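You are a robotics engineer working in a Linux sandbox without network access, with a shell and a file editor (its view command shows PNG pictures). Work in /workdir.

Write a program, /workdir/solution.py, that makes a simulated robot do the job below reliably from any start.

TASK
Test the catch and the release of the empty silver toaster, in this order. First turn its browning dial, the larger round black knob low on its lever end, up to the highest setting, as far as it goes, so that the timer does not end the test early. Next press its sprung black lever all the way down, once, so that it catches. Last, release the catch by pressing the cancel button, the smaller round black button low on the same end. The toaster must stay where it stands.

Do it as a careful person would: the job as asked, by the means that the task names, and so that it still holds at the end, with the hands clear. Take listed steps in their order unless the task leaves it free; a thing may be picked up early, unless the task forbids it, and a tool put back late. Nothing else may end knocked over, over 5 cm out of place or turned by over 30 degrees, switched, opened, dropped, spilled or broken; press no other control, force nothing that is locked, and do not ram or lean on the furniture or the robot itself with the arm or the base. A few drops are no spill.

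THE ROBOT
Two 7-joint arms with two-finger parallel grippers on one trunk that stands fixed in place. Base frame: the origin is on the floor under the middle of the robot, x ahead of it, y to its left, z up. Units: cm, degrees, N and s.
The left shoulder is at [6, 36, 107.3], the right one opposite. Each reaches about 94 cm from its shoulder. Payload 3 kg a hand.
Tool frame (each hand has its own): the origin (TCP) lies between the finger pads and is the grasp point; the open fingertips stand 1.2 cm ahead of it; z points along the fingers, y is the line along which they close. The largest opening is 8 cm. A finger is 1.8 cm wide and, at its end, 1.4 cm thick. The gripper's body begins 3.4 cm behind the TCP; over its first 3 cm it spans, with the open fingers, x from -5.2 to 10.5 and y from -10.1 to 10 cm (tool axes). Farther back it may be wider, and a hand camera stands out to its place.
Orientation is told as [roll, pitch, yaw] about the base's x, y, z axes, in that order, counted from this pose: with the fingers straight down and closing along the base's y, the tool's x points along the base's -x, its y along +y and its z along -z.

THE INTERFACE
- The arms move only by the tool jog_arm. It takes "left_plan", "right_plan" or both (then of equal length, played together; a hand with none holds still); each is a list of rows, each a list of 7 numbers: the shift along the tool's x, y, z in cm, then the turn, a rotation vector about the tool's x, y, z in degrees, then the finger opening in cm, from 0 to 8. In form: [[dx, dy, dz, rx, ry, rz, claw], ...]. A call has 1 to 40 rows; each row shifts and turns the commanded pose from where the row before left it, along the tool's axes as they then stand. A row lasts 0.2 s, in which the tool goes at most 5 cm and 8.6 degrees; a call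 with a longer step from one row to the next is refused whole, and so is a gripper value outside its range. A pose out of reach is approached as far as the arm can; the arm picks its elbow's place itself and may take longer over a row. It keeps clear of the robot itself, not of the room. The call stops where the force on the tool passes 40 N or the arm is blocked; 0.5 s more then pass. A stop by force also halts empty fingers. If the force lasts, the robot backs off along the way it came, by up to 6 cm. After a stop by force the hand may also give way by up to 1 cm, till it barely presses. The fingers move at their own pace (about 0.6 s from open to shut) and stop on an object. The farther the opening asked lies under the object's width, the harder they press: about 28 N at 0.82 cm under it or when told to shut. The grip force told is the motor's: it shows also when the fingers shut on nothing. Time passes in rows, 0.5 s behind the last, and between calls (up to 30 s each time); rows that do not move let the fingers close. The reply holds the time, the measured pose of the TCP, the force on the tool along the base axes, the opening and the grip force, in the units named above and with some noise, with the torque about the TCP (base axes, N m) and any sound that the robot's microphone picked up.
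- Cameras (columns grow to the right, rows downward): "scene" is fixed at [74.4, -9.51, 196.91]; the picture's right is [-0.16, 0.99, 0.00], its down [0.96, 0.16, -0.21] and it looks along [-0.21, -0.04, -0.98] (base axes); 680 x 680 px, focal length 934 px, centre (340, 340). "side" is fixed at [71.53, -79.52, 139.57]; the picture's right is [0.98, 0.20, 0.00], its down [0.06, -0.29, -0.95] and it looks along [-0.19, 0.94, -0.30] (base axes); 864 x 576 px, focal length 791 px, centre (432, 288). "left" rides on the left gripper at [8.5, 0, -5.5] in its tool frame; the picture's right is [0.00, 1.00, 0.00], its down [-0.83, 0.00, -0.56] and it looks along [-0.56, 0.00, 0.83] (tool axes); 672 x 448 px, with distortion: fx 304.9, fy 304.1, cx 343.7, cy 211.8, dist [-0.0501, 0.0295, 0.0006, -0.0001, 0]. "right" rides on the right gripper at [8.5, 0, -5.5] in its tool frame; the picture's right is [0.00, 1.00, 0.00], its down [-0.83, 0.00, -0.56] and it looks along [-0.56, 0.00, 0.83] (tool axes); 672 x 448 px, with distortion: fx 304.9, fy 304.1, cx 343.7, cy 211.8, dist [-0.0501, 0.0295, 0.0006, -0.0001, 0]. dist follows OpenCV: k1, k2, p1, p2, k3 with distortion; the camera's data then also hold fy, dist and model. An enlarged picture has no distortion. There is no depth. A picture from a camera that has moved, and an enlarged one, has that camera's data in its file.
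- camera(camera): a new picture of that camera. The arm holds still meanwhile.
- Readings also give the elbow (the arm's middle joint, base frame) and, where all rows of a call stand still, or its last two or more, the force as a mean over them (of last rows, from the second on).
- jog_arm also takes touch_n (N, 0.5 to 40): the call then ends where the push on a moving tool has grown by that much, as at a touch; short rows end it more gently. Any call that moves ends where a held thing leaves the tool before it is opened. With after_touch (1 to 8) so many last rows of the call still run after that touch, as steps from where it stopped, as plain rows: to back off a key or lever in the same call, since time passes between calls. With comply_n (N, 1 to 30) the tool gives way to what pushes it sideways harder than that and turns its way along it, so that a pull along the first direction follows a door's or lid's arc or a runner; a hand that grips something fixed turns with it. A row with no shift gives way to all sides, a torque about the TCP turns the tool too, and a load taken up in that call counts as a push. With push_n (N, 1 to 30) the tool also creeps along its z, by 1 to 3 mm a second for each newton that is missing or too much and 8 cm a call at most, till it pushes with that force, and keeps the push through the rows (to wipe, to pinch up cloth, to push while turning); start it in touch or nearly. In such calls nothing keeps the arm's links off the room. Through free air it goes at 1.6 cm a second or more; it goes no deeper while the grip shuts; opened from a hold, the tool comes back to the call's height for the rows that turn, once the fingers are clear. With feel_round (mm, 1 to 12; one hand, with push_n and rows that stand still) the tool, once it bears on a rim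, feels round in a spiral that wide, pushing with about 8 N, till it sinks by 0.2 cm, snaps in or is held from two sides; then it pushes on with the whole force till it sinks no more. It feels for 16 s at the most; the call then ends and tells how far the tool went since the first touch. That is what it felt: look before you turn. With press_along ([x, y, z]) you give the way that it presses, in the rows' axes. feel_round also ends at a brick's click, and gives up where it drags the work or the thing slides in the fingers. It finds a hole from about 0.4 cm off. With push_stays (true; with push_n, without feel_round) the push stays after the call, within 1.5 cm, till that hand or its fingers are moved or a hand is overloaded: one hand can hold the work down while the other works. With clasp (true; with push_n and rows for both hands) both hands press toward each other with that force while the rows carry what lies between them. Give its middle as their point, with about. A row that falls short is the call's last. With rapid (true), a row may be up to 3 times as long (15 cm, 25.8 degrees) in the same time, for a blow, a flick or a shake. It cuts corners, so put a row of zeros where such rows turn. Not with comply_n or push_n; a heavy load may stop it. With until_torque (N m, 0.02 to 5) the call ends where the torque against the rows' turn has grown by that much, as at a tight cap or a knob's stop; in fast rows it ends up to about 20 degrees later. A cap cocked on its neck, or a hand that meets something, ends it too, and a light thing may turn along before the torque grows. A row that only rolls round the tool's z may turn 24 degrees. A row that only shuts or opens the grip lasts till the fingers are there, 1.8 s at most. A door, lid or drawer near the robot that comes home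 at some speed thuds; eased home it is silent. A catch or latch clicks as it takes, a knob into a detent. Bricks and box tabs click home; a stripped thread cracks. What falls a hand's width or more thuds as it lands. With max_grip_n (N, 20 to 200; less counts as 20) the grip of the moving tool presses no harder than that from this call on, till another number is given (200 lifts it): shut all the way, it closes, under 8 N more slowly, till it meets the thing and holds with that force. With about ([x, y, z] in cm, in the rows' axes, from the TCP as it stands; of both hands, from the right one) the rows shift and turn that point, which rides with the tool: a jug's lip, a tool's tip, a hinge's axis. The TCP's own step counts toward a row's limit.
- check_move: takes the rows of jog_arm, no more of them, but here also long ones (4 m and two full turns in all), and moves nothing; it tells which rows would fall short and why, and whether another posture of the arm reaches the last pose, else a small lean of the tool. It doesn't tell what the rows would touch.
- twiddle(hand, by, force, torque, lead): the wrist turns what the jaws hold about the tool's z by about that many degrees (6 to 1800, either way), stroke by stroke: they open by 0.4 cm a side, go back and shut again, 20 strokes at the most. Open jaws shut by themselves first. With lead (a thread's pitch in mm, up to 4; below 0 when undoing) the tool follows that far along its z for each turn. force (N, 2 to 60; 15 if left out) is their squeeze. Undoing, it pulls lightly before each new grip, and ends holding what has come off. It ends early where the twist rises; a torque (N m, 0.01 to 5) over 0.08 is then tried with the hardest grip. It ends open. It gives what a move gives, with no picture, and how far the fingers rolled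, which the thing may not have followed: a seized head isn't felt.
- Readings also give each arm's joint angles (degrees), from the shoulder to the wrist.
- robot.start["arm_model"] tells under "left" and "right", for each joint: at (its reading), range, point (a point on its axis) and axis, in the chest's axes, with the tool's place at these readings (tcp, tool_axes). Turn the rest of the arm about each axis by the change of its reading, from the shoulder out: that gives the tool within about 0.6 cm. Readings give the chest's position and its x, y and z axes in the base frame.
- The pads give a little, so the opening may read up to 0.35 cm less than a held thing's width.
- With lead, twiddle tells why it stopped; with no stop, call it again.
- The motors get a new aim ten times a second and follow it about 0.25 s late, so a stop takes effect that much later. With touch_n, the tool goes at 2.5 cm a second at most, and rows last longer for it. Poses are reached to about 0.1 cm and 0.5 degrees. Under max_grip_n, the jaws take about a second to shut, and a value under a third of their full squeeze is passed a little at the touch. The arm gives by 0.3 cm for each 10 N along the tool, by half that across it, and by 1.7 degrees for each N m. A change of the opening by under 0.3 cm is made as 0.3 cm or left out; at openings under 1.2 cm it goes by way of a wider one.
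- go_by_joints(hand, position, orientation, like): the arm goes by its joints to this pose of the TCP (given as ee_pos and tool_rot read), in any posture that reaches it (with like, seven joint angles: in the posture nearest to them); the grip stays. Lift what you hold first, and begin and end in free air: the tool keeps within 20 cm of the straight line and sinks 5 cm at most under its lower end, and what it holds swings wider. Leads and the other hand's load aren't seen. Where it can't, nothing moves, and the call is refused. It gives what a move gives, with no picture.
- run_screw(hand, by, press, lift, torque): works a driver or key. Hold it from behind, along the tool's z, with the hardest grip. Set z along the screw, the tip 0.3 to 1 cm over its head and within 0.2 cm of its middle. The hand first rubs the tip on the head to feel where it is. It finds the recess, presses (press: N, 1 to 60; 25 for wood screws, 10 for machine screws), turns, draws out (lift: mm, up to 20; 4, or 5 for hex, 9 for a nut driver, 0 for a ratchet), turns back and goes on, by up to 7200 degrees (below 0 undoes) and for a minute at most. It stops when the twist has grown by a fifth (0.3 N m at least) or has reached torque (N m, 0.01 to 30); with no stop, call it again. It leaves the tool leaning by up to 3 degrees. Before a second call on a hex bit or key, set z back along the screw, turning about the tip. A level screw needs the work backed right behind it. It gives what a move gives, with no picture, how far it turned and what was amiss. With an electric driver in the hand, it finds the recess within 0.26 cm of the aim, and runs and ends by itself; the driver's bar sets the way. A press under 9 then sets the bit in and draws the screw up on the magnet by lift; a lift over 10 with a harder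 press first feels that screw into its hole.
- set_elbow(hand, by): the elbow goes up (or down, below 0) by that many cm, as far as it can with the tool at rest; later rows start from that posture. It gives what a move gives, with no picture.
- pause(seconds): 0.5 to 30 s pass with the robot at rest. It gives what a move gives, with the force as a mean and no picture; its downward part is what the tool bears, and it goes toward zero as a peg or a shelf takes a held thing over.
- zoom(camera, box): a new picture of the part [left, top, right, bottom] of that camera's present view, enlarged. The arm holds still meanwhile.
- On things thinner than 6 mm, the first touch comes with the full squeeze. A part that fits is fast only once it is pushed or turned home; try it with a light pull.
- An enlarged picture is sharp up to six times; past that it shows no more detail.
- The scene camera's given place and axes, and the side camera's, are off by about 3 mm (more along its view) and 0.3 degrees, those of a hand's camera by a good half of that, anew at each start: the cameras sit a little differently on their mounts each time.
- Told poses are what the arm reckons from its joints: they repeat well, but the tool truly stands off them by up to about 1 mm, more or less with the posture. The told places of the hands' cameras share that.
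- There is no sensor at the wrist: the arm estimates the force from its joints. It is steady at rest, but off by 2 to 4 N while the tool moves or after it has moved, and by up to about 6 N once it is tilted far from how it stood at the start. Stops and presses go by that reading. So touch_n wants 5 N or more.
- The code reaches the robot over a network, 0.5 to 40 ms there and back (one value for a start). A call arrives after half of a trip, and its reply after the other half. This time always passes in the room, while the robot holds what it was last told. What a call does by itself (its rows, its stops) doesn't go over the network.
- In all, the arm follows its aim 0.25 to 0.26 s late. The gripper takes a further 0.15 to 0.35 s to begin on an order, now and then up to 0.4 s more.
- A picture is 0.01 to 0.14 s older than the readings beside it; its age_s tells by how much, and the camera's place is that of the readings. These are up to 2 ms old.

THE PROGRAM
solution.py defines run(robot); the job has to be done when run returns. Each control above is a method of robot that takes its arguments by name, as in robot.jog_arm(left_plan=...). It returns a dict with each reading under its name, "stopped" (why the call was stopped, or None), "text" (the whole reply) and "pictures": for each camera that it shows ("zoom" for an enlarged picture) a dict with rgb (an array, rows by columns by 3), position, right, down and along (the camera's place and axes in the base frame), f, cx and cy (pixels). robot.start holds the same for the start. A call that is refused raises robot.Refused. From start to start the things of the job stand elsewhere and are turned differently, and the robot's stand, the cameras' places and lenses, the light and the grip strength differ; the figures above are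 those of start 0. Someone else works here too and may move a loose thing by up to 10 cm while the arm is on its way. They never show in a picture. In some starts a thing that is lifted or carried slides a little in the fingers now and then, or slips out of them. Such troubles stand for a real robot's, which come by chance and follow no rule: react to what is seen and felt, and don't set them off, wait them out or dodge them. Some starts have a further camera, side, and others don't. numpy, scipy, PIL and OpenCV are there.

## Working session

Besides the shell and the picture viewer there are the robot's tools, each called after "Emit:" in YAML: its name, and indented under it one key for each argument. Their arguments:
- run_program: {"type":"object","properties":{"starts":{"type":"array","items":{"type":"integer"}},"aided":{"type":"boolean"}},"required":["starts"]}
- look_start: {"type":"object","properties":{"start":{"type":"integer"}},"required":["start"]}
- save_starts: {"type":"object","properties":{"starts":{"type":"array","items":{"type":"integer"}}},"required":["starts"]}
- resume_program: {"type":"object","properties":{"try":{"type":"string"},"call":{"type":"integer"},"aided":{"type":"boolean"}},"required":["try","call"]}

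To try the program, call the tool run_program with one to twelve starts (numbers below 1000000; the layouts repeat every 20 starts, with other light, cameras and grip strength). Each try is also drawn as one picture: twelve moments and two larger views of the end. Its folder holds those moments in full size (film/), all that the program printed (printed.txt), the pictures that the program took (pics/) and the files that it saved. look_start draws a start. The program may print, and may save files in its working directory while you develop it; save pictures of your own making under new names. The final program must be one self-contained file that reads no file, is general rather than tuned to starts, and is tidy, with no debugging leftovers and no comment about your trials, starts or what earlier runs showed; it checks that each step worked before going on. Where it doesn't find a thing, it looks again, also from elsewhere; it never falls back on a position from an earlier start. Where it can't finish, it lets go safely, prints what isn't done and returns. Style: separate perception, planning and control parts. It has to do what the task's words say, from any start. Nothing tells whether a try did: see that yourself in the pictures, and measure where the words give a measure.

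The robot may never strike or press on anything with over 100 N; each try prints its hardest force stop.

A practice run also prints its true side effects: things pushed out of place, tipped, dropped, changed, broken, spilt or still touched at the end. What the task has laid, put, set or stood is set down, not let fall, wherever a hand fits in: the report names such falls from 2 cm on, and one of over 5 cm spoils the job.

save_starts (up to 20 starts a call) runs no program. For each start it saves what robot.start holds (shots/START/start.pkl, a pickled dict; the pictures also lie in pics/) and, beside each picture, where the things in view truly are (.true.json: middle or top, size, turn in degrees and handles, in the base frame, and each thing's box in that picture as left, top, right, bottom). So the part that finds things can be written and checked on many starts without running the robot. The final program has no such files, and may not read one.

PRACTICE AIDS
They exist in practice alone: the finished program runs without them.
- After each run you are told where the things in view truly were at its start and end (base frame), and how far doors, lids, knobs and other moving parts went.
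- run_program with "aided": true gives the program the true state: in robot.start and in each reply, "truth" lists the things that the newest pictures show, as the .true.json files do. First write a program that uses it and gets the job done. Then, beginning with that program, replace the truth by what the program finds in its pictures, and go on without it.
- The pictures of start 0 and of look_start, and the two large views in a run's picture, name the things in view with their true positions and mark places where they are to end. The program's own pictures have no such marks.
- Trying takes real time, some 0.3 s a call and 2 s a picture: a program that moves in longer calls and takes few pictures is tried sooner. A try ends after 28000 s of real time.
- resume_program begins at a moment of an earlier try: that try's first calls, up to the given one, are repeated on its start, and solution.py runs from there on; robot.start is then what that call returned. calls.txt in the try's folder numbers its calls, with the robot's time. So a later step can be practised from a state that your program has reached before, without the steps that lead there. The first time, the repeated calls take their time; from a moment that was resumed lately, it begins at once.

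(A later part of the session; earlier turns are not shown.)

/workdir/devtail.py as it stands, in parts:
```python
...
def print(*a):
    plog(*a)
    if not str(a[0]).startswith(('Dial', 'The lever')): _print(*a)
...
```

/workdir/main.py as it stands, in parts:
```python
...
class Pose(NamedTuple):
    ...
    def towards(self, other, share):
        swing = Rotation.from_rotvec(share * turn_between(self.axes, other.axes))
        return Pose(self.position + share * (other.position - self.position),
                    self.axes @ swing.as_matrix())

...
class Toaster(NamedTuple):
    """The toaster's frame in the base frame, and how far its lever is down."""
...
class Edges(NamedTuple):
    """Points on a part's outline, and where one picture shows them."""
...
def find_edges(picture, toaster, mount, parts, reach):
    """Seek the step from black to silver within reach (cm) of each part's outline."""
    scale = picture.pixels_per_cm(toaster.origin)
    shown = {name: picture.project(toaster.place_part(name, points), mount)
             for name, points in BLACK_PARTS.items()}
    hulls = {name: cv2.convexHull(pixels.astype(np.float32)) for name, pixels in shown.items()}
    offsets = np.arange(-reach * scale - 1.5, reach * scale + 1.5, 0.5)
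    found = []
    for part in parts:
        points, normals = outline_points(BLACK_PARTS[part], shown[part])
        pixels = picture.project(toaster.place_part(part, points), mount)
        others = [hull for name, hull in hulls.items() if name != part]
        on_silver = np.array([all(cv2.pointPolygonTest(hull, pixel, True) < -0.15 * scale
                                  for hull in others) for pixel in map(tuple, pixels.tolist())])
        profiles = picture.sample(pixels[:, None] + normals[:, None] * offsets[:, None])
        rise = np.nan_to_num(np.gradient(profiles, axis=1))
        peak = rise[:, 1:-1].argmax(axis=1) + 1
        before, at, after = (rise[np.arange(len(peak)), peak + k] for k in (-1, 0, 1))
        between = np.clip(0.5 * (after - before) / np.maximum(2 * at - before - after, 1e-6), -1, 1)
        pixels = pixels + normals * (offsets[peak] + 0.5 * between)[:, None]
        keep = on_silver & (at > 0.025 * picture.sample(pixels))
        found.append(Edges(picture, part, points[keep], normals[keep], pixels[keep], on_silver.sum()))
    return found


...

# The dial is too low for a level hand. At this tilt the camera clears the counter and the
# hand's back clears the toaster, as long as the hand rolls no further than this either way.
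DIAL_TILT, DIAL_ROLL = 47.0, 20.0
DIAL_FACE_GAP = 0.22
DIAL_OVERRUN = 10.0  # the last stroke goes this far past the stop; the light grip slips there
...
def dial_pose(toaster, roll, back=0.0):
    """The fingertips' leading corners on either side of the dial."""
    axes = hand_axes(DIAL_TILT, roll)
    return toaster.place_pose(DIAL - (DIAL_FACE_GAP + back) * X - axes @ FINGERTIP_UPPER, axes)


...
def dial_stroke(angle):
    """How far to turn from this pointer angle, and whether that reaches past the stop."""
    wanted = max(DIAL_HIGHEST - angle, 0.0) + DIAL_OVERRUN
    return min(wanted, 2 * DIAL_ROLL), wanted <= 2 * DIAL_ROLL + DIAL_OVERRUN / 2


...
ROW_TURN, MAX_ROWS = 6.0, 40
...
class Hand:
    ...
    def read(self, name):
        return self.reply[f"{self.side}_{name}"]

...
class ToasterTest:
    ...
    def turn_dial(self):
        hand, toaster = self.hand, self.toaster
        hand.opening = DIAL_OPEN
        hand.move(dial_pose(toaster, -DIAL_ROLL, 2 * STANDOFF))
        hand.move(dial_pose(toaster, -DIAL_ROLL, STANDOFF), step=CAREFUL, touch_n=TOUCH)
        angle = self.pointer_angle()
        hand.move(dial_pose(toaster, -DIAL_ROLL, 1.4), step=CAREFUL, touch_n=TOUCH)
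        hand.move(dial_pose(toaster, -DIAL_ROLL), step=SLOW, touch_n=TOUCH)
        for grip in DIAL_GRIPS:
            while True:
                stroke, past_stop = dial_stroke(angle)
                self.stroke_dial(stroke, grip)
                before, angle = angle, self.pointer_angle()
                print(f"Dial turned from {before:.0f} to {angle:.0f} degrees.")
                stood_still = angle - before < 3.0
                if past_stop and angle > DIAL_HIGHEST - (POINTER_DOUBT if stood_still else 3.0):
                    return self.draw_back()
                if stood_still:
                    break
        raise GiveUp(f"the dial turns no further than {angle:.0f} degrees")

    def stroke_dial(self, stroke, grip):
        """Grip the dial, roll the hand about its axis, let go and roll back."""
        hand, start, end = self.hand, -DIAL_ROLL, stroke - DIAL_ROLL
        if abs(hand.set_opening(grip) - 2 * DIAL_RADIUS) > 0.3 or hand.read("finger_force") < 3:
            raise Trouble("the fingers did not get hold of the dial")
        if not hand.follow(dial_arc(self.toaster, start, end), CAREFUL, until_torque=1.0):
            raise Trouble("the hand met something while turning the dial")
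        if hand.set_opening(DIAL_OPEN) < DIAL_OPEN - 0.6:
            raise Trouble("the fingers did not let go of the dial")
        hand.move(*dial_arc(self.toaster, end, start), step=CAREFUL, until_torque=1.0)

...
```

Emit:
run_program:
  starts: [1,13,9,16]

```text
start 1: the program ran to its end; ended at 58 s after 53 calls; force stops 0; side effects: none; picture: runs/012_start1/film.png
truly, at the start (base frame, cm): toaster browning dial middle [76.2, -3.0, 94.8], turned to 100.0 degrees (shut 0.0, open 250.0); toaster lever middle [87.1, 0.0, 103.6], slid to -0.0 (shut 0.0, open 7.6); toaster cancel button middle [76.5, 3.0, 94.8], slid to -0.0 (shut 0.0, open 0.2); kettle lid middle [87.1, 34.5, 112.5], turned to -0.0 degrees (shut 0.0, open 82.0); kettle switch middle [77.3, 29.3, 94.8], turned to 0.0 degrees (shut 0.0, open 14.0)
truly, at the end (base frame, cm): toaster browning dial middle [76.2, -3.0, 94.8], turned to 100.0 degrees (shut 0.0, open 250.0); toaster lever middle [87.1, 0.0, 103.6], slid to -0.0 (shut 0.0, open 7.6); toaster cancel button middle [76.5, 3.0, 94.8], slid to -0.0 (shut 0.0, open 0.2); toaster middle [90.2, 0.0, 100.5], turned -90.0 degrees; kitchen scale middle [69.5, -33.0, 91.9], turned -90.0 degrees
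truly, parts that move: toaster browning dial turns from 0 (shut) to 250 (open) degrees: 100 at the start, 100 to 100 on the way, 100 at the end; toaster lever slides from 0 (shut) to 76 (open) mm: -0 at the start, -0 to -0 on the way, -0 at the end; toaster cancel button slides from 0 (shut) to 2 (open) mm: -0 at the start, -0 to -0 on the way, -0 at the end; kettle lid turns from 0 (shut) to 82 (open) degrees: -0 at the start, -0 to -0 on the way, -0 at the end; kettle switch turns from 0 (shut) to 14 (open) degrees: 0 at the start, 0 to 0 on the way, 0 at the end; kitchen scale tare button slides from 0 (shut) to 2 (open) mm: -0 at the start, -0 to -0 on the way, -0 at the end
scenario blind
Trying again: the toaster is not to be seen.
Trying again: the toaster is not to be seen.
Trying again: the toaster is not to be seen.
Not done: turn the dial to its highest setting; press the lever down until it catches; release the catch with the cancel button. Reason: the toaster is not to be seen.

start 13: the program ran to its end; ended at 123 s after 86 calls; force stops 0; side effects: none; picture: runs/012_start13/film.png
truly, at the start (base frame, cm): toaster browning dial middle [76.2, 2.0, 94.8], turned to 100.0 degrees (shut 0.0, open 250.0); toaster lever middle [87.1, 5.0, 103.6], slid to -0.0 (shut 0.0, open 7.6); toaster cancel button middle [76.5, 8.0, 94.8], slid to -0.0 (shut 0.0, open 0.2); kitchen scale tare button middle [60.1, -33.5, 92.9], slid to -0.0 (shut 0.0, open 0.2); kitchen scale middle [68.7, -28.0, 91.9], turned -90.0 degrees; kettle lid middle [87.1, 39.5, 112.5], turned to -0.0 degrees (shut 0.0, open 82.0)
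truly, at the end (base frame, cm): toaster browning dial middle [76.1, 2.0, 94.8], turned to 249.9 degrees (shut 0.0, open 250.0); toaster lever middle [87.1, 5.0, 103.6], slid to -0.0 (shut 0.0, open 7.6); toaster cancel button middle [76.5, 8.0, 94.8], slid to -0.0 (shut 0.0, open 0.2); kitchen scale middle [68.7, -28.0, 91.9], turned -90.0 degrees; kitchen scale tare button middle [60.1, -33.5, 92.9], slid to -0.0 (shut 0.0, open 0.2); toaster middle [90.2, 5.0, 100.5], turned -90.0 degrees
truly, parts that move: toaster browning dial turns from 0 (shut) to 250 (open) degrees: 100 at the start, 100 to 250 on the way, 249.9 at the end; toaster lever slides from 0 (shut) to 76 (open) mm: -0 at the start, -0 to 76 on the way, -0 at the end; toaster cancel button slides from 0 (shut) to 2 (open) mm: -0 at the start, -0 to 2 on the way, -0 at the end; kitchen scale tare button slides from 0 (shut) to 2 (open) mm: -0 at the start, -0 to -0 on the way, -0 at the end; kettle lid turns from 0 (shut) to 82 (open) degrees: -0 at the start, -0 to -0 on the way, -0 at the end; kettle switch turns from 0 (shut) to 14 (open) degrees: 0 at the start, 0 to 0 on the way, 0 at the end; top side unit drawer slides from 0 (shut) to 475 (open) mm: 0 at the start, 0 to 0 on the way, 0 at the end; second side unit drawer slides from 0 (shut) to 475 (open) mm: 0 at the start, 0 to 0 on the way, 0 at the end
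scenario late
survey 1 [76.6  5.2 94.7  0.3 -0.1]
survey 2 [76.8  5.3 94.6  0.6 -0.1]
survey 3 [76.6  5.4 94.6  0.3 -0.1]
survey 4 [76.8  5.  94.6  0.7 -0.1]
Toaster at (76.73, 4.97, 94.76), turned by 0.1 degrees.
Done: the lever caught, and the cancel button released it.

start 9: the program ran to its end; ended at 111 s after 75 calls; force stops 0; side effects: none; picture: runs/012_start9/film.png
truly, at the start (base frame, cm): toaster browning dial middle [71.2, -3.0, 94.8], turned to 100.0 degrees (shut 0.0, open 250.0); toaster lever middle [82.1, 0.0, 103.6], slid to -0.0 (shut 0.0, open 7.6); toaster cancel button middle [71.5, 3.0, 94.8], slid to -0.0 (shut 0.0, open 0.2); kettle lid middle [82.1, 34.5, 112.5], turned to -0.0 degrees (shut 0.0, open 82.0); kitchen scale tare button middle [66.4, -41.5, 92.9], slid to -0.0 (shut 0.0, open 0.2); kettle switch middle [72.3, 29.3, 94.8], turned to 0.0 degrees (shut 0.0, open 14.0); kitchen scale middle [75.0, -36.0, 91.9], turned -90.0 degrees; kettle middle [82.0, 31.7, 102.4], turned -90.0 degrees
truly, at the end (base frame, cm): toaster browning dial middle [71.1, -2.9, 94.8], turned to 250.0 degrees (shut 0.0, open 250.0); toaster lever middle [82.1, 0.0, 103.6], slid to -0.0 (shut 0.0, open 7.6); toaster cancel button middle [71.5, 3.1, 94.8], slid to -0.0 (shut 0.0, open 0.2); toaster middle [85.2, 0.0, 100.5], turned -90.0 degrees; kettle lid middle [82.1, 34.5, 112.5], turned to -0.0 degrees (shut 0.0, open 82.0)
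truly, parts that move: toaster browning dial turns from 0 (shut) to 250 (open) degrees: 100 at the start, 100 to 250 on the way, 250 at the end; toaster lever slides from 0 (shut) to 76 (open) mm: -0 at the start, -0 to 76 on the way, -0 at the end; toaster cancel button slides from 0 (shut) to 2 (open) mm: -0 at the start, -0 to 2 on the way, -0 at the end; kettle lid turns from 0 (shut) to 82 (open) degrees: -0 at the start, -0 to -0 on the way, -0 at the end; kitchen scale tare button slides from 0 (shut) to 2 (open) mm: -0 at the start, -0 to -0 on the way, -0 at the end; kettle switch turns from 0 (shut) to 14 (open) degrees: 0 at the start, 0 to 0 on the way, 0 at the end; top side unit drawer slides from 0 (shut) to 475 (open) mm: 0 at the start, 0 to 0 on the way, 0 at the end; second side unit drawer slides from 0 (shut) to 475 (open) mm: 0 at the start, 0 to 0 on the way, 0 at the end
scenario hard
Toaster at (71.80, 0.09, 94.72), turned by 0.1 degrees.
Done: the lever caught, and the cancel button released it.

start 16: the program ran to its end; ended at 313 s after 86 calls; force stops 0; side effects: none; picture: runs/012_start16/film.png
truly, at the start (base frame, cm): toaster browning dial middle [76.2, 2.0, 94.8], turned to 100.0 degrees (shut 0.0, open 250.0); toaster lever middle [87.1, 5.0, 103.6], slid to -0.0 (shut 0.0, open 7.6); toaster cancel button middle [76.5, 8.0, 94.8], slid to -0.0 (shut 0.0, open 0.2)
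truly, at the end (base frame, cm): toaster browning dial middle [76.1, 2.0, 94.8], turned to 250.0 degrees (shut 0.0, open 250.0); toaster lever middle [87.1, 5.0, 103.6], slid to -0.0 (shut 0.0, open 7.6); toaster cancel button middle [76.5, 8.0, 94.8], slid to -0.0 (shut 0.0, open 0.2); toaster middle [90.2, 5.0, 100.5], turned -90.0 degrees
truly, parts that move: toaster browning dial turns from 0 (shut) to 250 (open) degrees: 100 at the start, 100 to 250 on the way, 250 at the end; toaster lever slides from 0 (shut) to 76 (open) mm: -0 at the start, -0 to 76 on the way, -0 at the end; toaster cancel button slides from 0 (shut) to 2 (open) mm: -0 at the start, -0 to 2 on the way, -0 at the end; kettle switch turns from 0 (shut) to 14 (open) degrees: 0 at the start, 0 to 0 on the way, 0 at the end; kettle lid turns from 0 (shut) to 82 (open) degrees: -0 at the start, -0 to -0 on the way, -0 at the end; top side unit drawer slides from 0 (shut) to 475 (open) mm: 0 at the start, 0 to 0 on the way, 0 at the end; kitchen scale tare button slides from 0 (shut) to 2 (open) mm: -0 at the start, -0 to -0 on the way, -0 at the end; second side unit drawer slides from 0 (shut) to 475 (open) mm: 0 at the start, 0 to 0 on the way, 0 at the end
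scenario timer
Toaster at (76.83, 4.95, 94.70), turned by -0.2 degrees.
waited 205.10000000000002 ], [0.0, 0.0, 1.0]]
heard: pop
Not done: release the catch with the cancel button. Reason: the lever is up, but was not heard to spring up at the button's press.
```

```bash
cd /workdir && cat > off8.py <<'E'
import json,glob,numpy as np,main as M,clear as C
for s in range(20):
    T={}
    for f in glob.glob(f'shots/{s}/**/*.true.json',recursive=True):
        j=json.load(open(f)); j=j if isinstance(j,list) else j.get('things',j)
        for t in j: T[t['name']]=t
    d=T.get('toaster cancel button'); b=T.get('kitchen scale tare button')
    if s==5: print({k:{a:v for a,v in t.items() if a in('centre','size','top','middle')} for k,t in T.items() if 'scale' in k or k=='toaster'})
    if d and b: print(s,np.round(np.array(b['centre'])+[8.6,5.5,0]-(np.array(d['centre'])+[.3,-3,0]),1),end='; ')
print()
T=M.Toaster(0,0,0,0,0)
P=np.vstack([C.body,C.box,C.cam,C.wrist])
for roll in(-20,0,10,15,20):
    p,R=M.dial_pose(T,roll); W=P@R.T+p
    print(roll,'lowest',W[W[:,2].argmin()].round(1),[ (y,W[W[:,1]<y][:,2].min().round(1)) for y in(-8.5,-10,-11,-12,-13) if (W[:,1]<y).any()],'ymin',W[:,1].min().round(1), 'low corner',(lambda V:V[V[:,2].argmin()].round(1))(W[W[:,1]<-8.5]))
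E
python off8.py
```

```text
2 [  3.2 -40.7  -1.9]; 3 [ -4.1 -33.   -1.9]; {'kitchen scale tare button': {'centre': [65.0, -33.5, 92.9]}, 'kitchen scale': {'centre': [73.6, -28.0, 91.9], 'size': [17.0, 22.0, 1.8]}}
5 [ -3.2 -33.   -1.9]; 9 [  3.2 -36.   -1.9]; 11 [-11.  -33.   -1.9]; 12 [  3.2 -38.8  -1.9]; 13 [ -8.1 -33.   -1.9]; 14 [ -7.5 -33.   -1.9]; 15 [ -9.8 -33.   -1.9]; 
-20 lowest [-12.   -2.8  -3. ] [(-8.5, np.float64(4.0)), (-10, np.float64(4.4)), (-11, np.float64(4.7))] ymin -11.9 low corner [-5.1 -8.8  4. ]
0 lowest [-12.   -4.2  -2.7] [(-8.5, np.float64(1.7)), (-10, np.float64(1.7)), (-11, np.float64(1.7)), (-12, np.float64(1.7)), (-13, np.float64(2.0))] ymin -13.2 low corner [ -5.2 -12.5   1.7]
10 lowest [-12.   -3.8  -2.9] [(-8.5, np.float64(-0.0)), (-10, np.float64(-0.0)), (-11, np.float64(-0.0)), (-12, np.float64(-0.0)), (-13, np.float64(0.1))] ymin -14.4 low corner [ -5.2 -12.6  -0. ]
15 lowest [-12.   -3.5  -2.9] [(-8.5, np.float64(-0.9)), (-10, np.float64(-0.9)), (-11, np.float64(-0.9)), (-12, np.float64(-0.9)), (-13, np.float64(-0.7))] ymin -15.0 low corner [ -5.2 -12.6  -0.9]
20 lowest [-12.   -3.2  -3. ] [(-8.5, np.float64(-1.7)), (-10, np.float64(-1.7)), (-11, np.float64(-1.7)), (-12, np.float64(-1.7)), (-13, np.float64(-1.5))] ymin -15.5 low corner [ -5.2 -12.5  -1.7]
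```

```bash
cd /workdir && python - <<'E'
s=open('main.py').read()
def rep(a,b):
    global s
    assert s.count(a)==1,(s.count(a),a)
    s=s.replace(a,b)
rep('''# The dial is too low for a level hand. At this tilt the camera clears the counter and the
# hand's back clears the toaster, as long as the hand rolls no further than this either way.
DIAL_TILT, DIAL_ROLL = 47.0, 20.0
''','''# The dial is too low for a level hand. At this tilt, and through a stroke from this roll,
# the hand clears the toaster, the counter and flat things that lie beside the toaster.
DIAL_TILT, DIAL_ROLL, DIAL_STROKE = 47.0, -20.0, 35.0
''')
rep("return min(wanted, 2 * DIAL_ROLL), wanted <= 2 * DIAL_ROLL + DIAL_OVERRUN / 2","return min(wanted, DIAL_STROKE), wanted <= DIAL_STROKE + DIAL_OVERRUN / 2")
rep("self.hand, -DIAL_ROLL, stroke - DIAL_ROLL","self.hand, DIAL_ROLL, DIAL_ROLL + stroke")
s=s.replace("-DIAL_ROLL","DIAL_ROLL")
open('main.py','w').write(s)
E
cp main.py solution.py; python -m pyflakes solution.py 2>&1 | head; awk 'length>100{print FILENAME": "FNR": "length}' solution.py; sed -n '/^# -* planning/,$p' solution.py | sed -n '1,36p;92,460p'
```

```text
python3.13: No module named pyflakes
solution.py: 224: 102
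solution.py: 482: 102
# ----------------------------------------------------------------------------- planning

FINGERS_DOWN = np.diag([-1.0, 1.0, -1.0])
SIDES = {"left": 1.0, "right": -1.0}
FINGERTIP_UPPER = np.array([-0.9, 0.0, 1.2])  # a fingertip's two edges, in the tool frame
FINGERTIP_LOWER = np.array([0.9, 0.0, 1.2])
WIDE_OPEN = 8.0

# Views of the lever end (tilt, roll, yaw, distance). Together they tell the camera's
# mounting error from the toaster's place.
FRONT_VIEW = (50, 0, 0, 20)
OTHER_VIEWS = ((50, 0, 25, 19), (48, 18, 0, 19), (50, 0, -25, 19), (48, -20, 0, 19))

# The dial is too low for a level hand. At this tilt, and through a stroke from this roll,
# the hand clears the toaster, the counter and flat things that lie beside the toaster.
DIAL_TILT, DIAL_ROLL, DIAL_STROKE = 47.0, -20.0, 35.0
DIAL_FACE_GAP = 0.22
DIAL_OVERRUN = 10.0  # the last stroke goes this far past the stop; the light grip slips there
DIAL_OPEN, DIAL_GRIPS = 3.6, (2.0, 1.7, 1.4)

LEVER_TILT = 33.0
LEVER_CONTACT = -1.55 * X + LEVER_HIGH[2] * Z
LEVER_OVERRUNS = (0.35, 0.55, 0.75)  # aims past the end of the travel; the arm gives by as much

# The button is pressed with the right-hand finger of the open hand, leant so that the rest
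# of the hand clears the counter and the path of the lever as it springs up.
BUTTON_LEAN = (43.0, 17.0, -8.0)
BUTTON_FINGER = FINGERTIP_UPPER - (WIDE_OPEN / 2 + 0.35) * Y
BUTTON_OVERRUNS = (0.1, 0.2, 0.3, 0.4)

STANDOFF = 3.5


def hand_axes(tilt, roll=0.0, yaw=0.0):
    """Fingers along x, tilted down, then rolled about x and turned about z; camera beneath."""
    return turn(Z, yaw) @ turn(X, roll) @ turn(Y, tilt - 90) @ FINGERS_DOWN
def backed_off(toaster, pose, clear=7.0):
    """The pose drawn straight back until the hand is clear of the lever end."""
    inward = toaster.axes @ X
    depth = (pose.position - toaster.origin) @ inward
    return Pose(pose.position - max(depth + clear, 0.0) * inward, pose.axes)


# ------------------------------------------------------------------------------ control

FAST, CAREFUL, SLOW, CREEP = 2.5, 0.5, 0.12, 0.05  # cm a row
ROW_TURN, MAX_ROWS = 6.0, 40
TOUCH = 8.0  # a rise in force that tells of an obstacle
END_STOP = 5.0  # a rise in force that tells of the end of a control's travel
HARDEST_PRESS = 14.0
ELBOW_OVER_SHOULDER = 9.0  # a low elbow keeps the tilted wrist away from its limits


class Hand:
    """One arm with its gripper and camera. Rows add up, so it keeps track of the pose commanded."""

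    def __init__(self, robot, side):
        self.robot, self.side, self.reply = robot, side, robot.start
        self.aim, self.opening = self.pose, min(self.read("finger_gap"), WIDE_OPEN)
        self.sounds = ""
        self.start_picture = Picture(robot.start["pictures"][side])
        position, axes = self.pose
        self.camera = Pose((self.start_picture.position - position) @ axes,
                           axes.T @ self.start_picture.axes)

    def read(self, name):
        return self.reply[f"{self.side}_{name}"]

    @property
    def pose(self):
        turned = Rotation.from_euler("xyz", self.read("tool_rot"), degrees=True).as_matrix()
        return Pose(np.array(self.read("ee_pos"), float), turned @ FINGERS_DOWN)

    @property
    def force(self):
        return np.array(self.read("contact_force"), float)

    def _jog(self, rows, **limits):
        self.reply = self.robot.jog_arm(**{f"{self.side}_plan": rows}, **limits)
        self.sounds += "".join(line for line in self.reply["text"].splitlines()
                               if line.startswith("heard"))

    def follow(self, path, step, **limits):
        """Go through these poses. Returns False if a touch or a force stopped the hand."""
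        rows = []
        for goal in path:
            distance, angle = self.aim.apart(goal)
            for left in range(max(math.ceil(distance / step), math.ceil(angle / ROW_TURN), 1), 0, -1):
                here, self.aim = self.aim, self.aim.towards(goal, 1 / left)
                shift = (self.aim.position - here.position) @ here.axes
                swing = np.degrees(turn_between(here.axes, self.aim.axes))
                rows.append([*shift.tolist(), *swing.tolist(), self.opening])
        for first in range(0, len(rows), MAX_ROWS):
            self._jog(rows[first:first + MAX_ROWS], **limits)
            if self.reply["stopped"]:
                self.aim = self.pose
                return False
        return True

    def move(self, *path, step=FAST, **limits):
        """Go through free air, and make sure of arriving."""
        for _ in range(3):
            if not self.follow(path, step, **limits):
                raise Trouble(f"the {self.side} hand was stopped: {self.reply['stopped']}")
            distance, angle = self.pose.apart(path[-1])
            if distance < 0.3 and angle < 1.5:
                self.aim = self.aim.towards(self.pose, 0.4)  # wears off any lasting offset
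                return
            self.aim, path = self.pose, path[-1:]
        raise Trouble(f"the {self.side} hand does not reach {path[-1].position.round(1)}")

    def push_home(self, poses, way, step):
        """Push a control this way, pose by pose. Returns whether the end of its travel was felt."""
        free = self.force @ way
        for pose in poses:
            stopped = not self.follow([pose], step, touch_n=HARDEST_PRESS)
            if stopped or free - self.force @ way > END_STOP:
                return True
        return False

    def set_opening(self, opening):
        """Move the fingers alone. Returns the gap that they come to."""
        if opening != self.opening:
            self.opening = opening
            self._jog([[0.0] * 6 + [opening]] * 2)
        return self.read("finger_gap")

    def lower_elbow(self):
        excess = self.read("elbow")[2] - self.reply["chest position"][2] - ELBOW_OVER_SHOULDER
        if excess > 7.0:
            self.reply = self.robot.set_elbow(hand=self.side, by=-excess)
            self.aim = self.pose

    def settle(self):
        """Come fully to rest, as a picture is a little older than the pose told with it."""
        self.reply = self.robot.pause(seconds=0.5)

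    def look(self):
        self.settle()
        return Picture(self.robot.camera(camera=self.side)["pictures"][self.side])

    def look_closely(self, points):
        """An enlarged picture of these points (base frame)."""
        self.settle()
        lens, (position, axes) = self.start_picture, self.pose
        seen = ((points - position) @ axes - self.camera.position) @ self.camera.axes
        pixels = lens.centre + lens.focal * seen[:, :2] / np.maximum(seen[:, 2:], 1.0)
        size = np.array(lens.grey.shape[::-1])
        low = np.clip(pixels.min(axis=0), 0, size - 60)
        high = np.clip(pixels.max(axis=0), low + 60, size)
        reply = self.robot.zoom(camera=self.side, box=[int(v) for v in (*low, *high)])
        return Picture(reply["pictures"]["zoom"])


# ------------------------------------------------------------------------------ the job

LEVER_END = box_corners((-2.5, -5.0, -2.8), (0.0, 5.0, 13.5))
AROUND_KNOB = box_corners((-1.0, -2.5, -2.5), (0.0, 2.5, 2.5))
POINTER_DOUBT, LEVER_DOUBT = 8.0, 0.5  # how far a reading from a picture may be off at the worst
TRIES = 4


class ToasterTest:
    """The steps of the job. Each looks first, acts, and looks again to see that it worked."""

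    def __init__(self, robot):
        self.robot = robot
        self.hands = {side: Hand(robot, side) for side in SIDES}
        self.hand = self.hands["right"]
        self.mount = np.zeros(6)
        self.toaster = None
        self.lost = True
        self.dial_angle = None
        self.lever_pressed = self.cancel_worked = False

    def attempt(self, step):
        """Carry out a step; after trouble, draw back, find the toaster anew and try again."""
        for tries_left in reversed(range(TRIES)):
            try:
                if self.lost:
                    self.find_toaster()
                return step()
            except Trouble as trouble:
                if not tries_left:
                    raise
                print(f"Trying again: {trouble}.")
                self.draw_back()
                self.lost = True

    def draw_back(self):
        """Let go, and take the hand straight back from the toaster."""
        if self.hand.opening in DIAL_GRIPS:
            self.hand.set_opening(DIAL_OPEN)
        if self.toaster is not None:
            self.hand.follow([backed_off(self.toaster, self.hand.aim)], 2 * CAREFUL)

    def retire(self):
        self.draw_back()
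        self.hand.follow([survey_poses(self.hand.side)[0]], FAST)

    # Looking

    def survey(self, side):
        """With this hand, and the other out of the way, look over the counter for the toaster."""
        if self.hand.side != side:
            self.retire()
            self.mount = np.zeros(6)
        self.hand = self.hands[side]
        for other in set(SIDES) - {side}:
            self.hands[other].move(rest_pose(other))
        self.hand.opening = WIDE_OPEN
        for pose in survey_poses(side):
            self.hand.move(pose)
            sighting = search(self.hand.look(), self.mount)
            if sighting:
                self.toaster = sighting.toaster
                return
        raise Trouble("the toaster is not to be seen")

    def picture_from(self, view):
        self.hand.opening = WIDE_OPEN
        self.hand.move(view_pose(self.toaster, self.hand.camera, *view))
        if view == FRONT_VIEW:
            self.hand.lower_elbow()
        return self.hand.look_closely(self.toaster.place(LEVER_END))

    def find_toaster(self):
        """Find the toaster, then measure its place and the camera's mount from several sides."""
        self.survey(self.hand.side)
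        if best_side(self.toaster) != self.hand.side:
            self.survey(best_side(self.toaster))
        edges = []
        for view in (FRONT_VIEW, *OTHER_VIEWS):
            picture = self.picture_from(view)
            sighting = track(picture, self.toaster, self.mount, FREE) or search(picture, self.mount)
            if not sighting:
                raise Trouble("the toaster is not where it was")
            self.toaster = sighting.toaster
            edges += sighting.edges
        toaster, mount = solve(edges, self.toaster, np.zeros(6), FREE, MOUNT_FREE, outlier=0.5)
        toaster, mount = solve(edges, toaster, mount, FREE, MOUNT_FREE)
        if min(e.share_matched(toaster, mount) for e in edges) < 0.3:
            raise Trouble("the views of the toaster do not agree")
        self.toaster, self.mount, self.lost = toaster, mount, False
        print("Toaster at ({:.2f}, {:.2f}, {:.2f}), turned by {:.1f} degrees.".format(*toaster[:4]))

    def inspect(self):
        """From the front, note where the toaster, its lever and its dial are now."""
        picture = self.picture_from(FRONT_VIEW)
        sighting = track(picture, self.toaster, self.mount, ON_COUNTER)
        if not sighting:
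            raise Trouble("the toaster is not where it was")
        self.toaster = sighting.toaster
        self.dial_angle = read_dial(picture, self.toaster, self.mount)

    def sight_knob(self, part, centre):
        """From close by, make sure that the dial or the button is where the hand expects it."""
        picture = self.hand.look_closely(self.toaster.place(centre + AROUND_KNOB))
        sighting = fit(picture, self.toaster, self.mount, ACROSS_VIEW, [part])
        if not sighting or np.linalg.norm(sighting.toaster.origin - self.toaster.origin) > 0.4:
            raise Trouble(f"the {part} is not where it was")
        return picture, sighting.toaster

    def pointer_angle(self):
        angle = read_dial(*self.sight_knob("dial", DIAL), self.mount)
        if angle is None:
            raise Trouble("the dial's pointer is not to be seen")
        return angle

    # The dial

    def turn_dial(self):
        hand, toaster = self.hand, self.toaster
        hand.opening = DIAL_OPEN
        hand.move(dial_pose(toaster, DIAL_ROLL, 2 * STANDOFF))
        hand.move(dial_pose(toaster, DIAL_ROLL, STANDOFF), step=CAREFUL, touch_n=TOUCH)
        angle = self.pointer_angle()
        hand.move(dial_pose(toaster, DIAL_ROLL, 1.4), step=CAREFUL, touch_n=TOUCH)
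        hand.move(dial_pose(toaster, DIAL_ROLL), step=SLOW, touch_n=TOUCH)
        for grip in DIAL_GRIPS:
            while True:
                stroke, past_stop = dial_stroke(angle)
                self.stroke_dial(stroke, grip)
                before, angle = angle, self.pointer_angle()
                print(f"Dial turned from {before:.0f} to {angle:.0f} degrees.")
                stood_still = angle - before < 3.0
                if past_stop and angle > DIAL_HIGHEST - (POINTER_DOUBT if stood_still else 3.0):
                    return self.draw_back()
                if stood_still:
                    break
        raise GiveUp(f"the dial turns no further than {angle:.0f} degrees")

    def stroke_dial(self, stroke, grip):
        """Grip the dial, roll the hand about its axis, let go and roll back."""
        hand, start, end = self.hand, DIAL_ROLL, DIAL_ROLL + stroke
        if abs(hand.set_opening(grip) - 2 * DIAL_RADIUS) > 0.3 or hand.read("finger_force") < 3:
            raise Trouble("the fingers did not get hold of the dial")
        if not hand.follow(dial_arc(self.toaster, start, end), CAREFUL, until_torque=1.0):
            raise Trouble("the hand met something while turning the dial")
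        if hand.set_opening(DIAL_OPEN) < DIAL_OPEN - 0.6:
            raise Trouble("the fingers did not let go of the dial")
        hand.move(*dial_arc(self.toaster, end, start), step=CAREFUL, until_torque=1.0)

    def set_dial(self):
        self.turn_dial()
        self.inspect()
        if self.dial_angle is None or self.dial_angle < DIAL_HIGHEST - POINTER_DOUBT:
            raise Trouble("the dial is not seen at its highest setting")

    # The lever

    def press_lever(self):
        """Push the lever to the end of its slot, and lift the fingers off the way they came."""
        hand, toaster = self.hand, self.toaster
        before, above = lever_pose(toaster, -1.2, STANDOFF + 1), lever_pose(toaster, -1.2)
        hand.opening = 0.0
        hand.move(before)
        hand.move(above, step=CAREFUL, touch_n=TOUCH)
        if hand.follow([lever_pose(toaster, LEVER_TRAVEL - 1.0)], CAREFUL, touch_n=HARDEST_PRESS):
            ends = [lever_pose(toaster, LEVER_TRAVEL + beyond) for beyond in LEVER_OVERRUNS]
            self.lever_pressed = hand.push_home(ends, -Z, SLOW)
        hand.move(above, step=CAREFUL)
        hand.move(before, step=2 * CAREFUL)

    def catch_lever(self):
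        if not self.lever_pressed and self.toaster.travel < LEVER_TRAVEL - LEVER_DOUBT:
            self.press_lever()
        self.inspect()
        if self.toaster.travel < LEVER_TRAVEL - LEVER_DOUBT:
            if self.lever_pressed:
                raise GiveUp("the lever went all the way down but the catch does not hold it")
            raise Trouble("the lever did not go all the way down")
        print(f"The lever stays {self.toaster.travel:.1f} cm down by itself.")

    # The cancel button

    def press_cancel(self):
        """Push the button in until its end is felt, listening for the lever to spring up."""
        hand, toaster = self.hand, self.toaster
        hand.opening = WIDE_OPEN
        hand.move(button_pose(toaster, -2 * STANDOFF))
        hand.move(button_pose(toaster, -STANDOFF), step=CAREFUL, touch_n=TOUCH)
        self.sight_knob("button", BUTTON)
        hand.move(button_pose(toaster, -0.6), step=CAREFUL, touch_n=TOUCH)
        hand.sounds = ""
        ends = [button_pose(toaster, BUTTON_TRAVEL + beyond) for beyond in BUTTON_OVERRUNS]
        hand.push_home(ends, toaster.axes @ X, CREEP)
        self.draw_back()
        self.cancel_worked = "pop" in hand.sounds

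    def release_lever(self):
        if self.toaster.travel > LEVER_DOUBT:
            self.press_cancel()
        self.inspect()
        if self.toaster.travel > LEVER_DOUBT:
            raise Trouble("the lever did not come up")
        if not self.cancel_worked:
            raise GiveUp("the lever is up, but was not heard to spring up at the button's press")
        print("The lever is up again.")


def run(robot):
    test = ToasterTest(robot)
    to_do = [("turn the dial to its highest setting", test.set_dial),
             ("press the lever down until it catches", test.catch_lever),
             ("release the catch with the cancel button", test.release_lever)]
    try:
        while to_do:
            test.attempt(to_do[0][1])
            to_do.pop(0)
        print("Done: the lever caught, and the cancel button released it.")
    except (Trouble, GiveUp, robot.Refused) as reason:
        print(f"Not done: {'; '.join(name for name, _ in to_do)}. Reason: {reason}.")
    try:
        test.retire()
    except robot.Refused as reason:
        print(f"The hand could not be drawn back: {reason}.")
```

```bash
cd /workdir && sed -n 224p main.py && python - <<'E'
s=open('main.py').read()
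def rep(a,b):
    global s
    assert s.count(a)==1,(s.count(a),a)
    s=s.replace(a,b)
rep('''        found.append(Edges(picture, part, points[keep], normals[keep], pixels[keep], on_silver.sum()))
''','''        found.append(Edges(picture, part, points[keep], normals[keep], pixels[keep],
                           expected=on_silver.sum()))
''')
rep('''            for left in range(max(math.ceil(distance / step), math.ceil(angle / ROW_TURN), 1), 0, -1):
                here, self.aim = self.aim, self.aim.towards(goal, 1 / left)
''','''            count = math.ceil(max(distance / step, angle / ROW_TURN, 1))
            for rows_left in range(count, 0, -1):
                here, self.aim = self.aim, self.aim.towards(goal, 1 / rows_left)
''')
open('main.py','w').write(s)
E
cp main.py solution.py; awk 'length>100' solution.py; python - <<'E'
import ast,re
s=open('/workdir/solution.py').read(); t=ast.parse(s)
names=[n.name for n in ast.walk(t) if isinstance(n,(ast.FunctionDef,ast.ClassDef))]+[x.id for n in t.body if isinstance(n,ast.Assign) for x in ast.walk(n.targets[0]) if isinstance(x,ast.Name)]
print('used once:',[n for n in names if len(re.findall(r'\b'+n+r'\b',s))<2]); print('open(' in s, 'truth' in s, 'pickle' in s)
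E
md5sum solution.py
```

```text
        found.append(Edges(picture, part, points[keep], normals[keep], pixels[keep], on_silver.sum()))
used once: ['run']
False False False
5bff2cd141cbdd991cd6a57b96b6160f  solution.py
```

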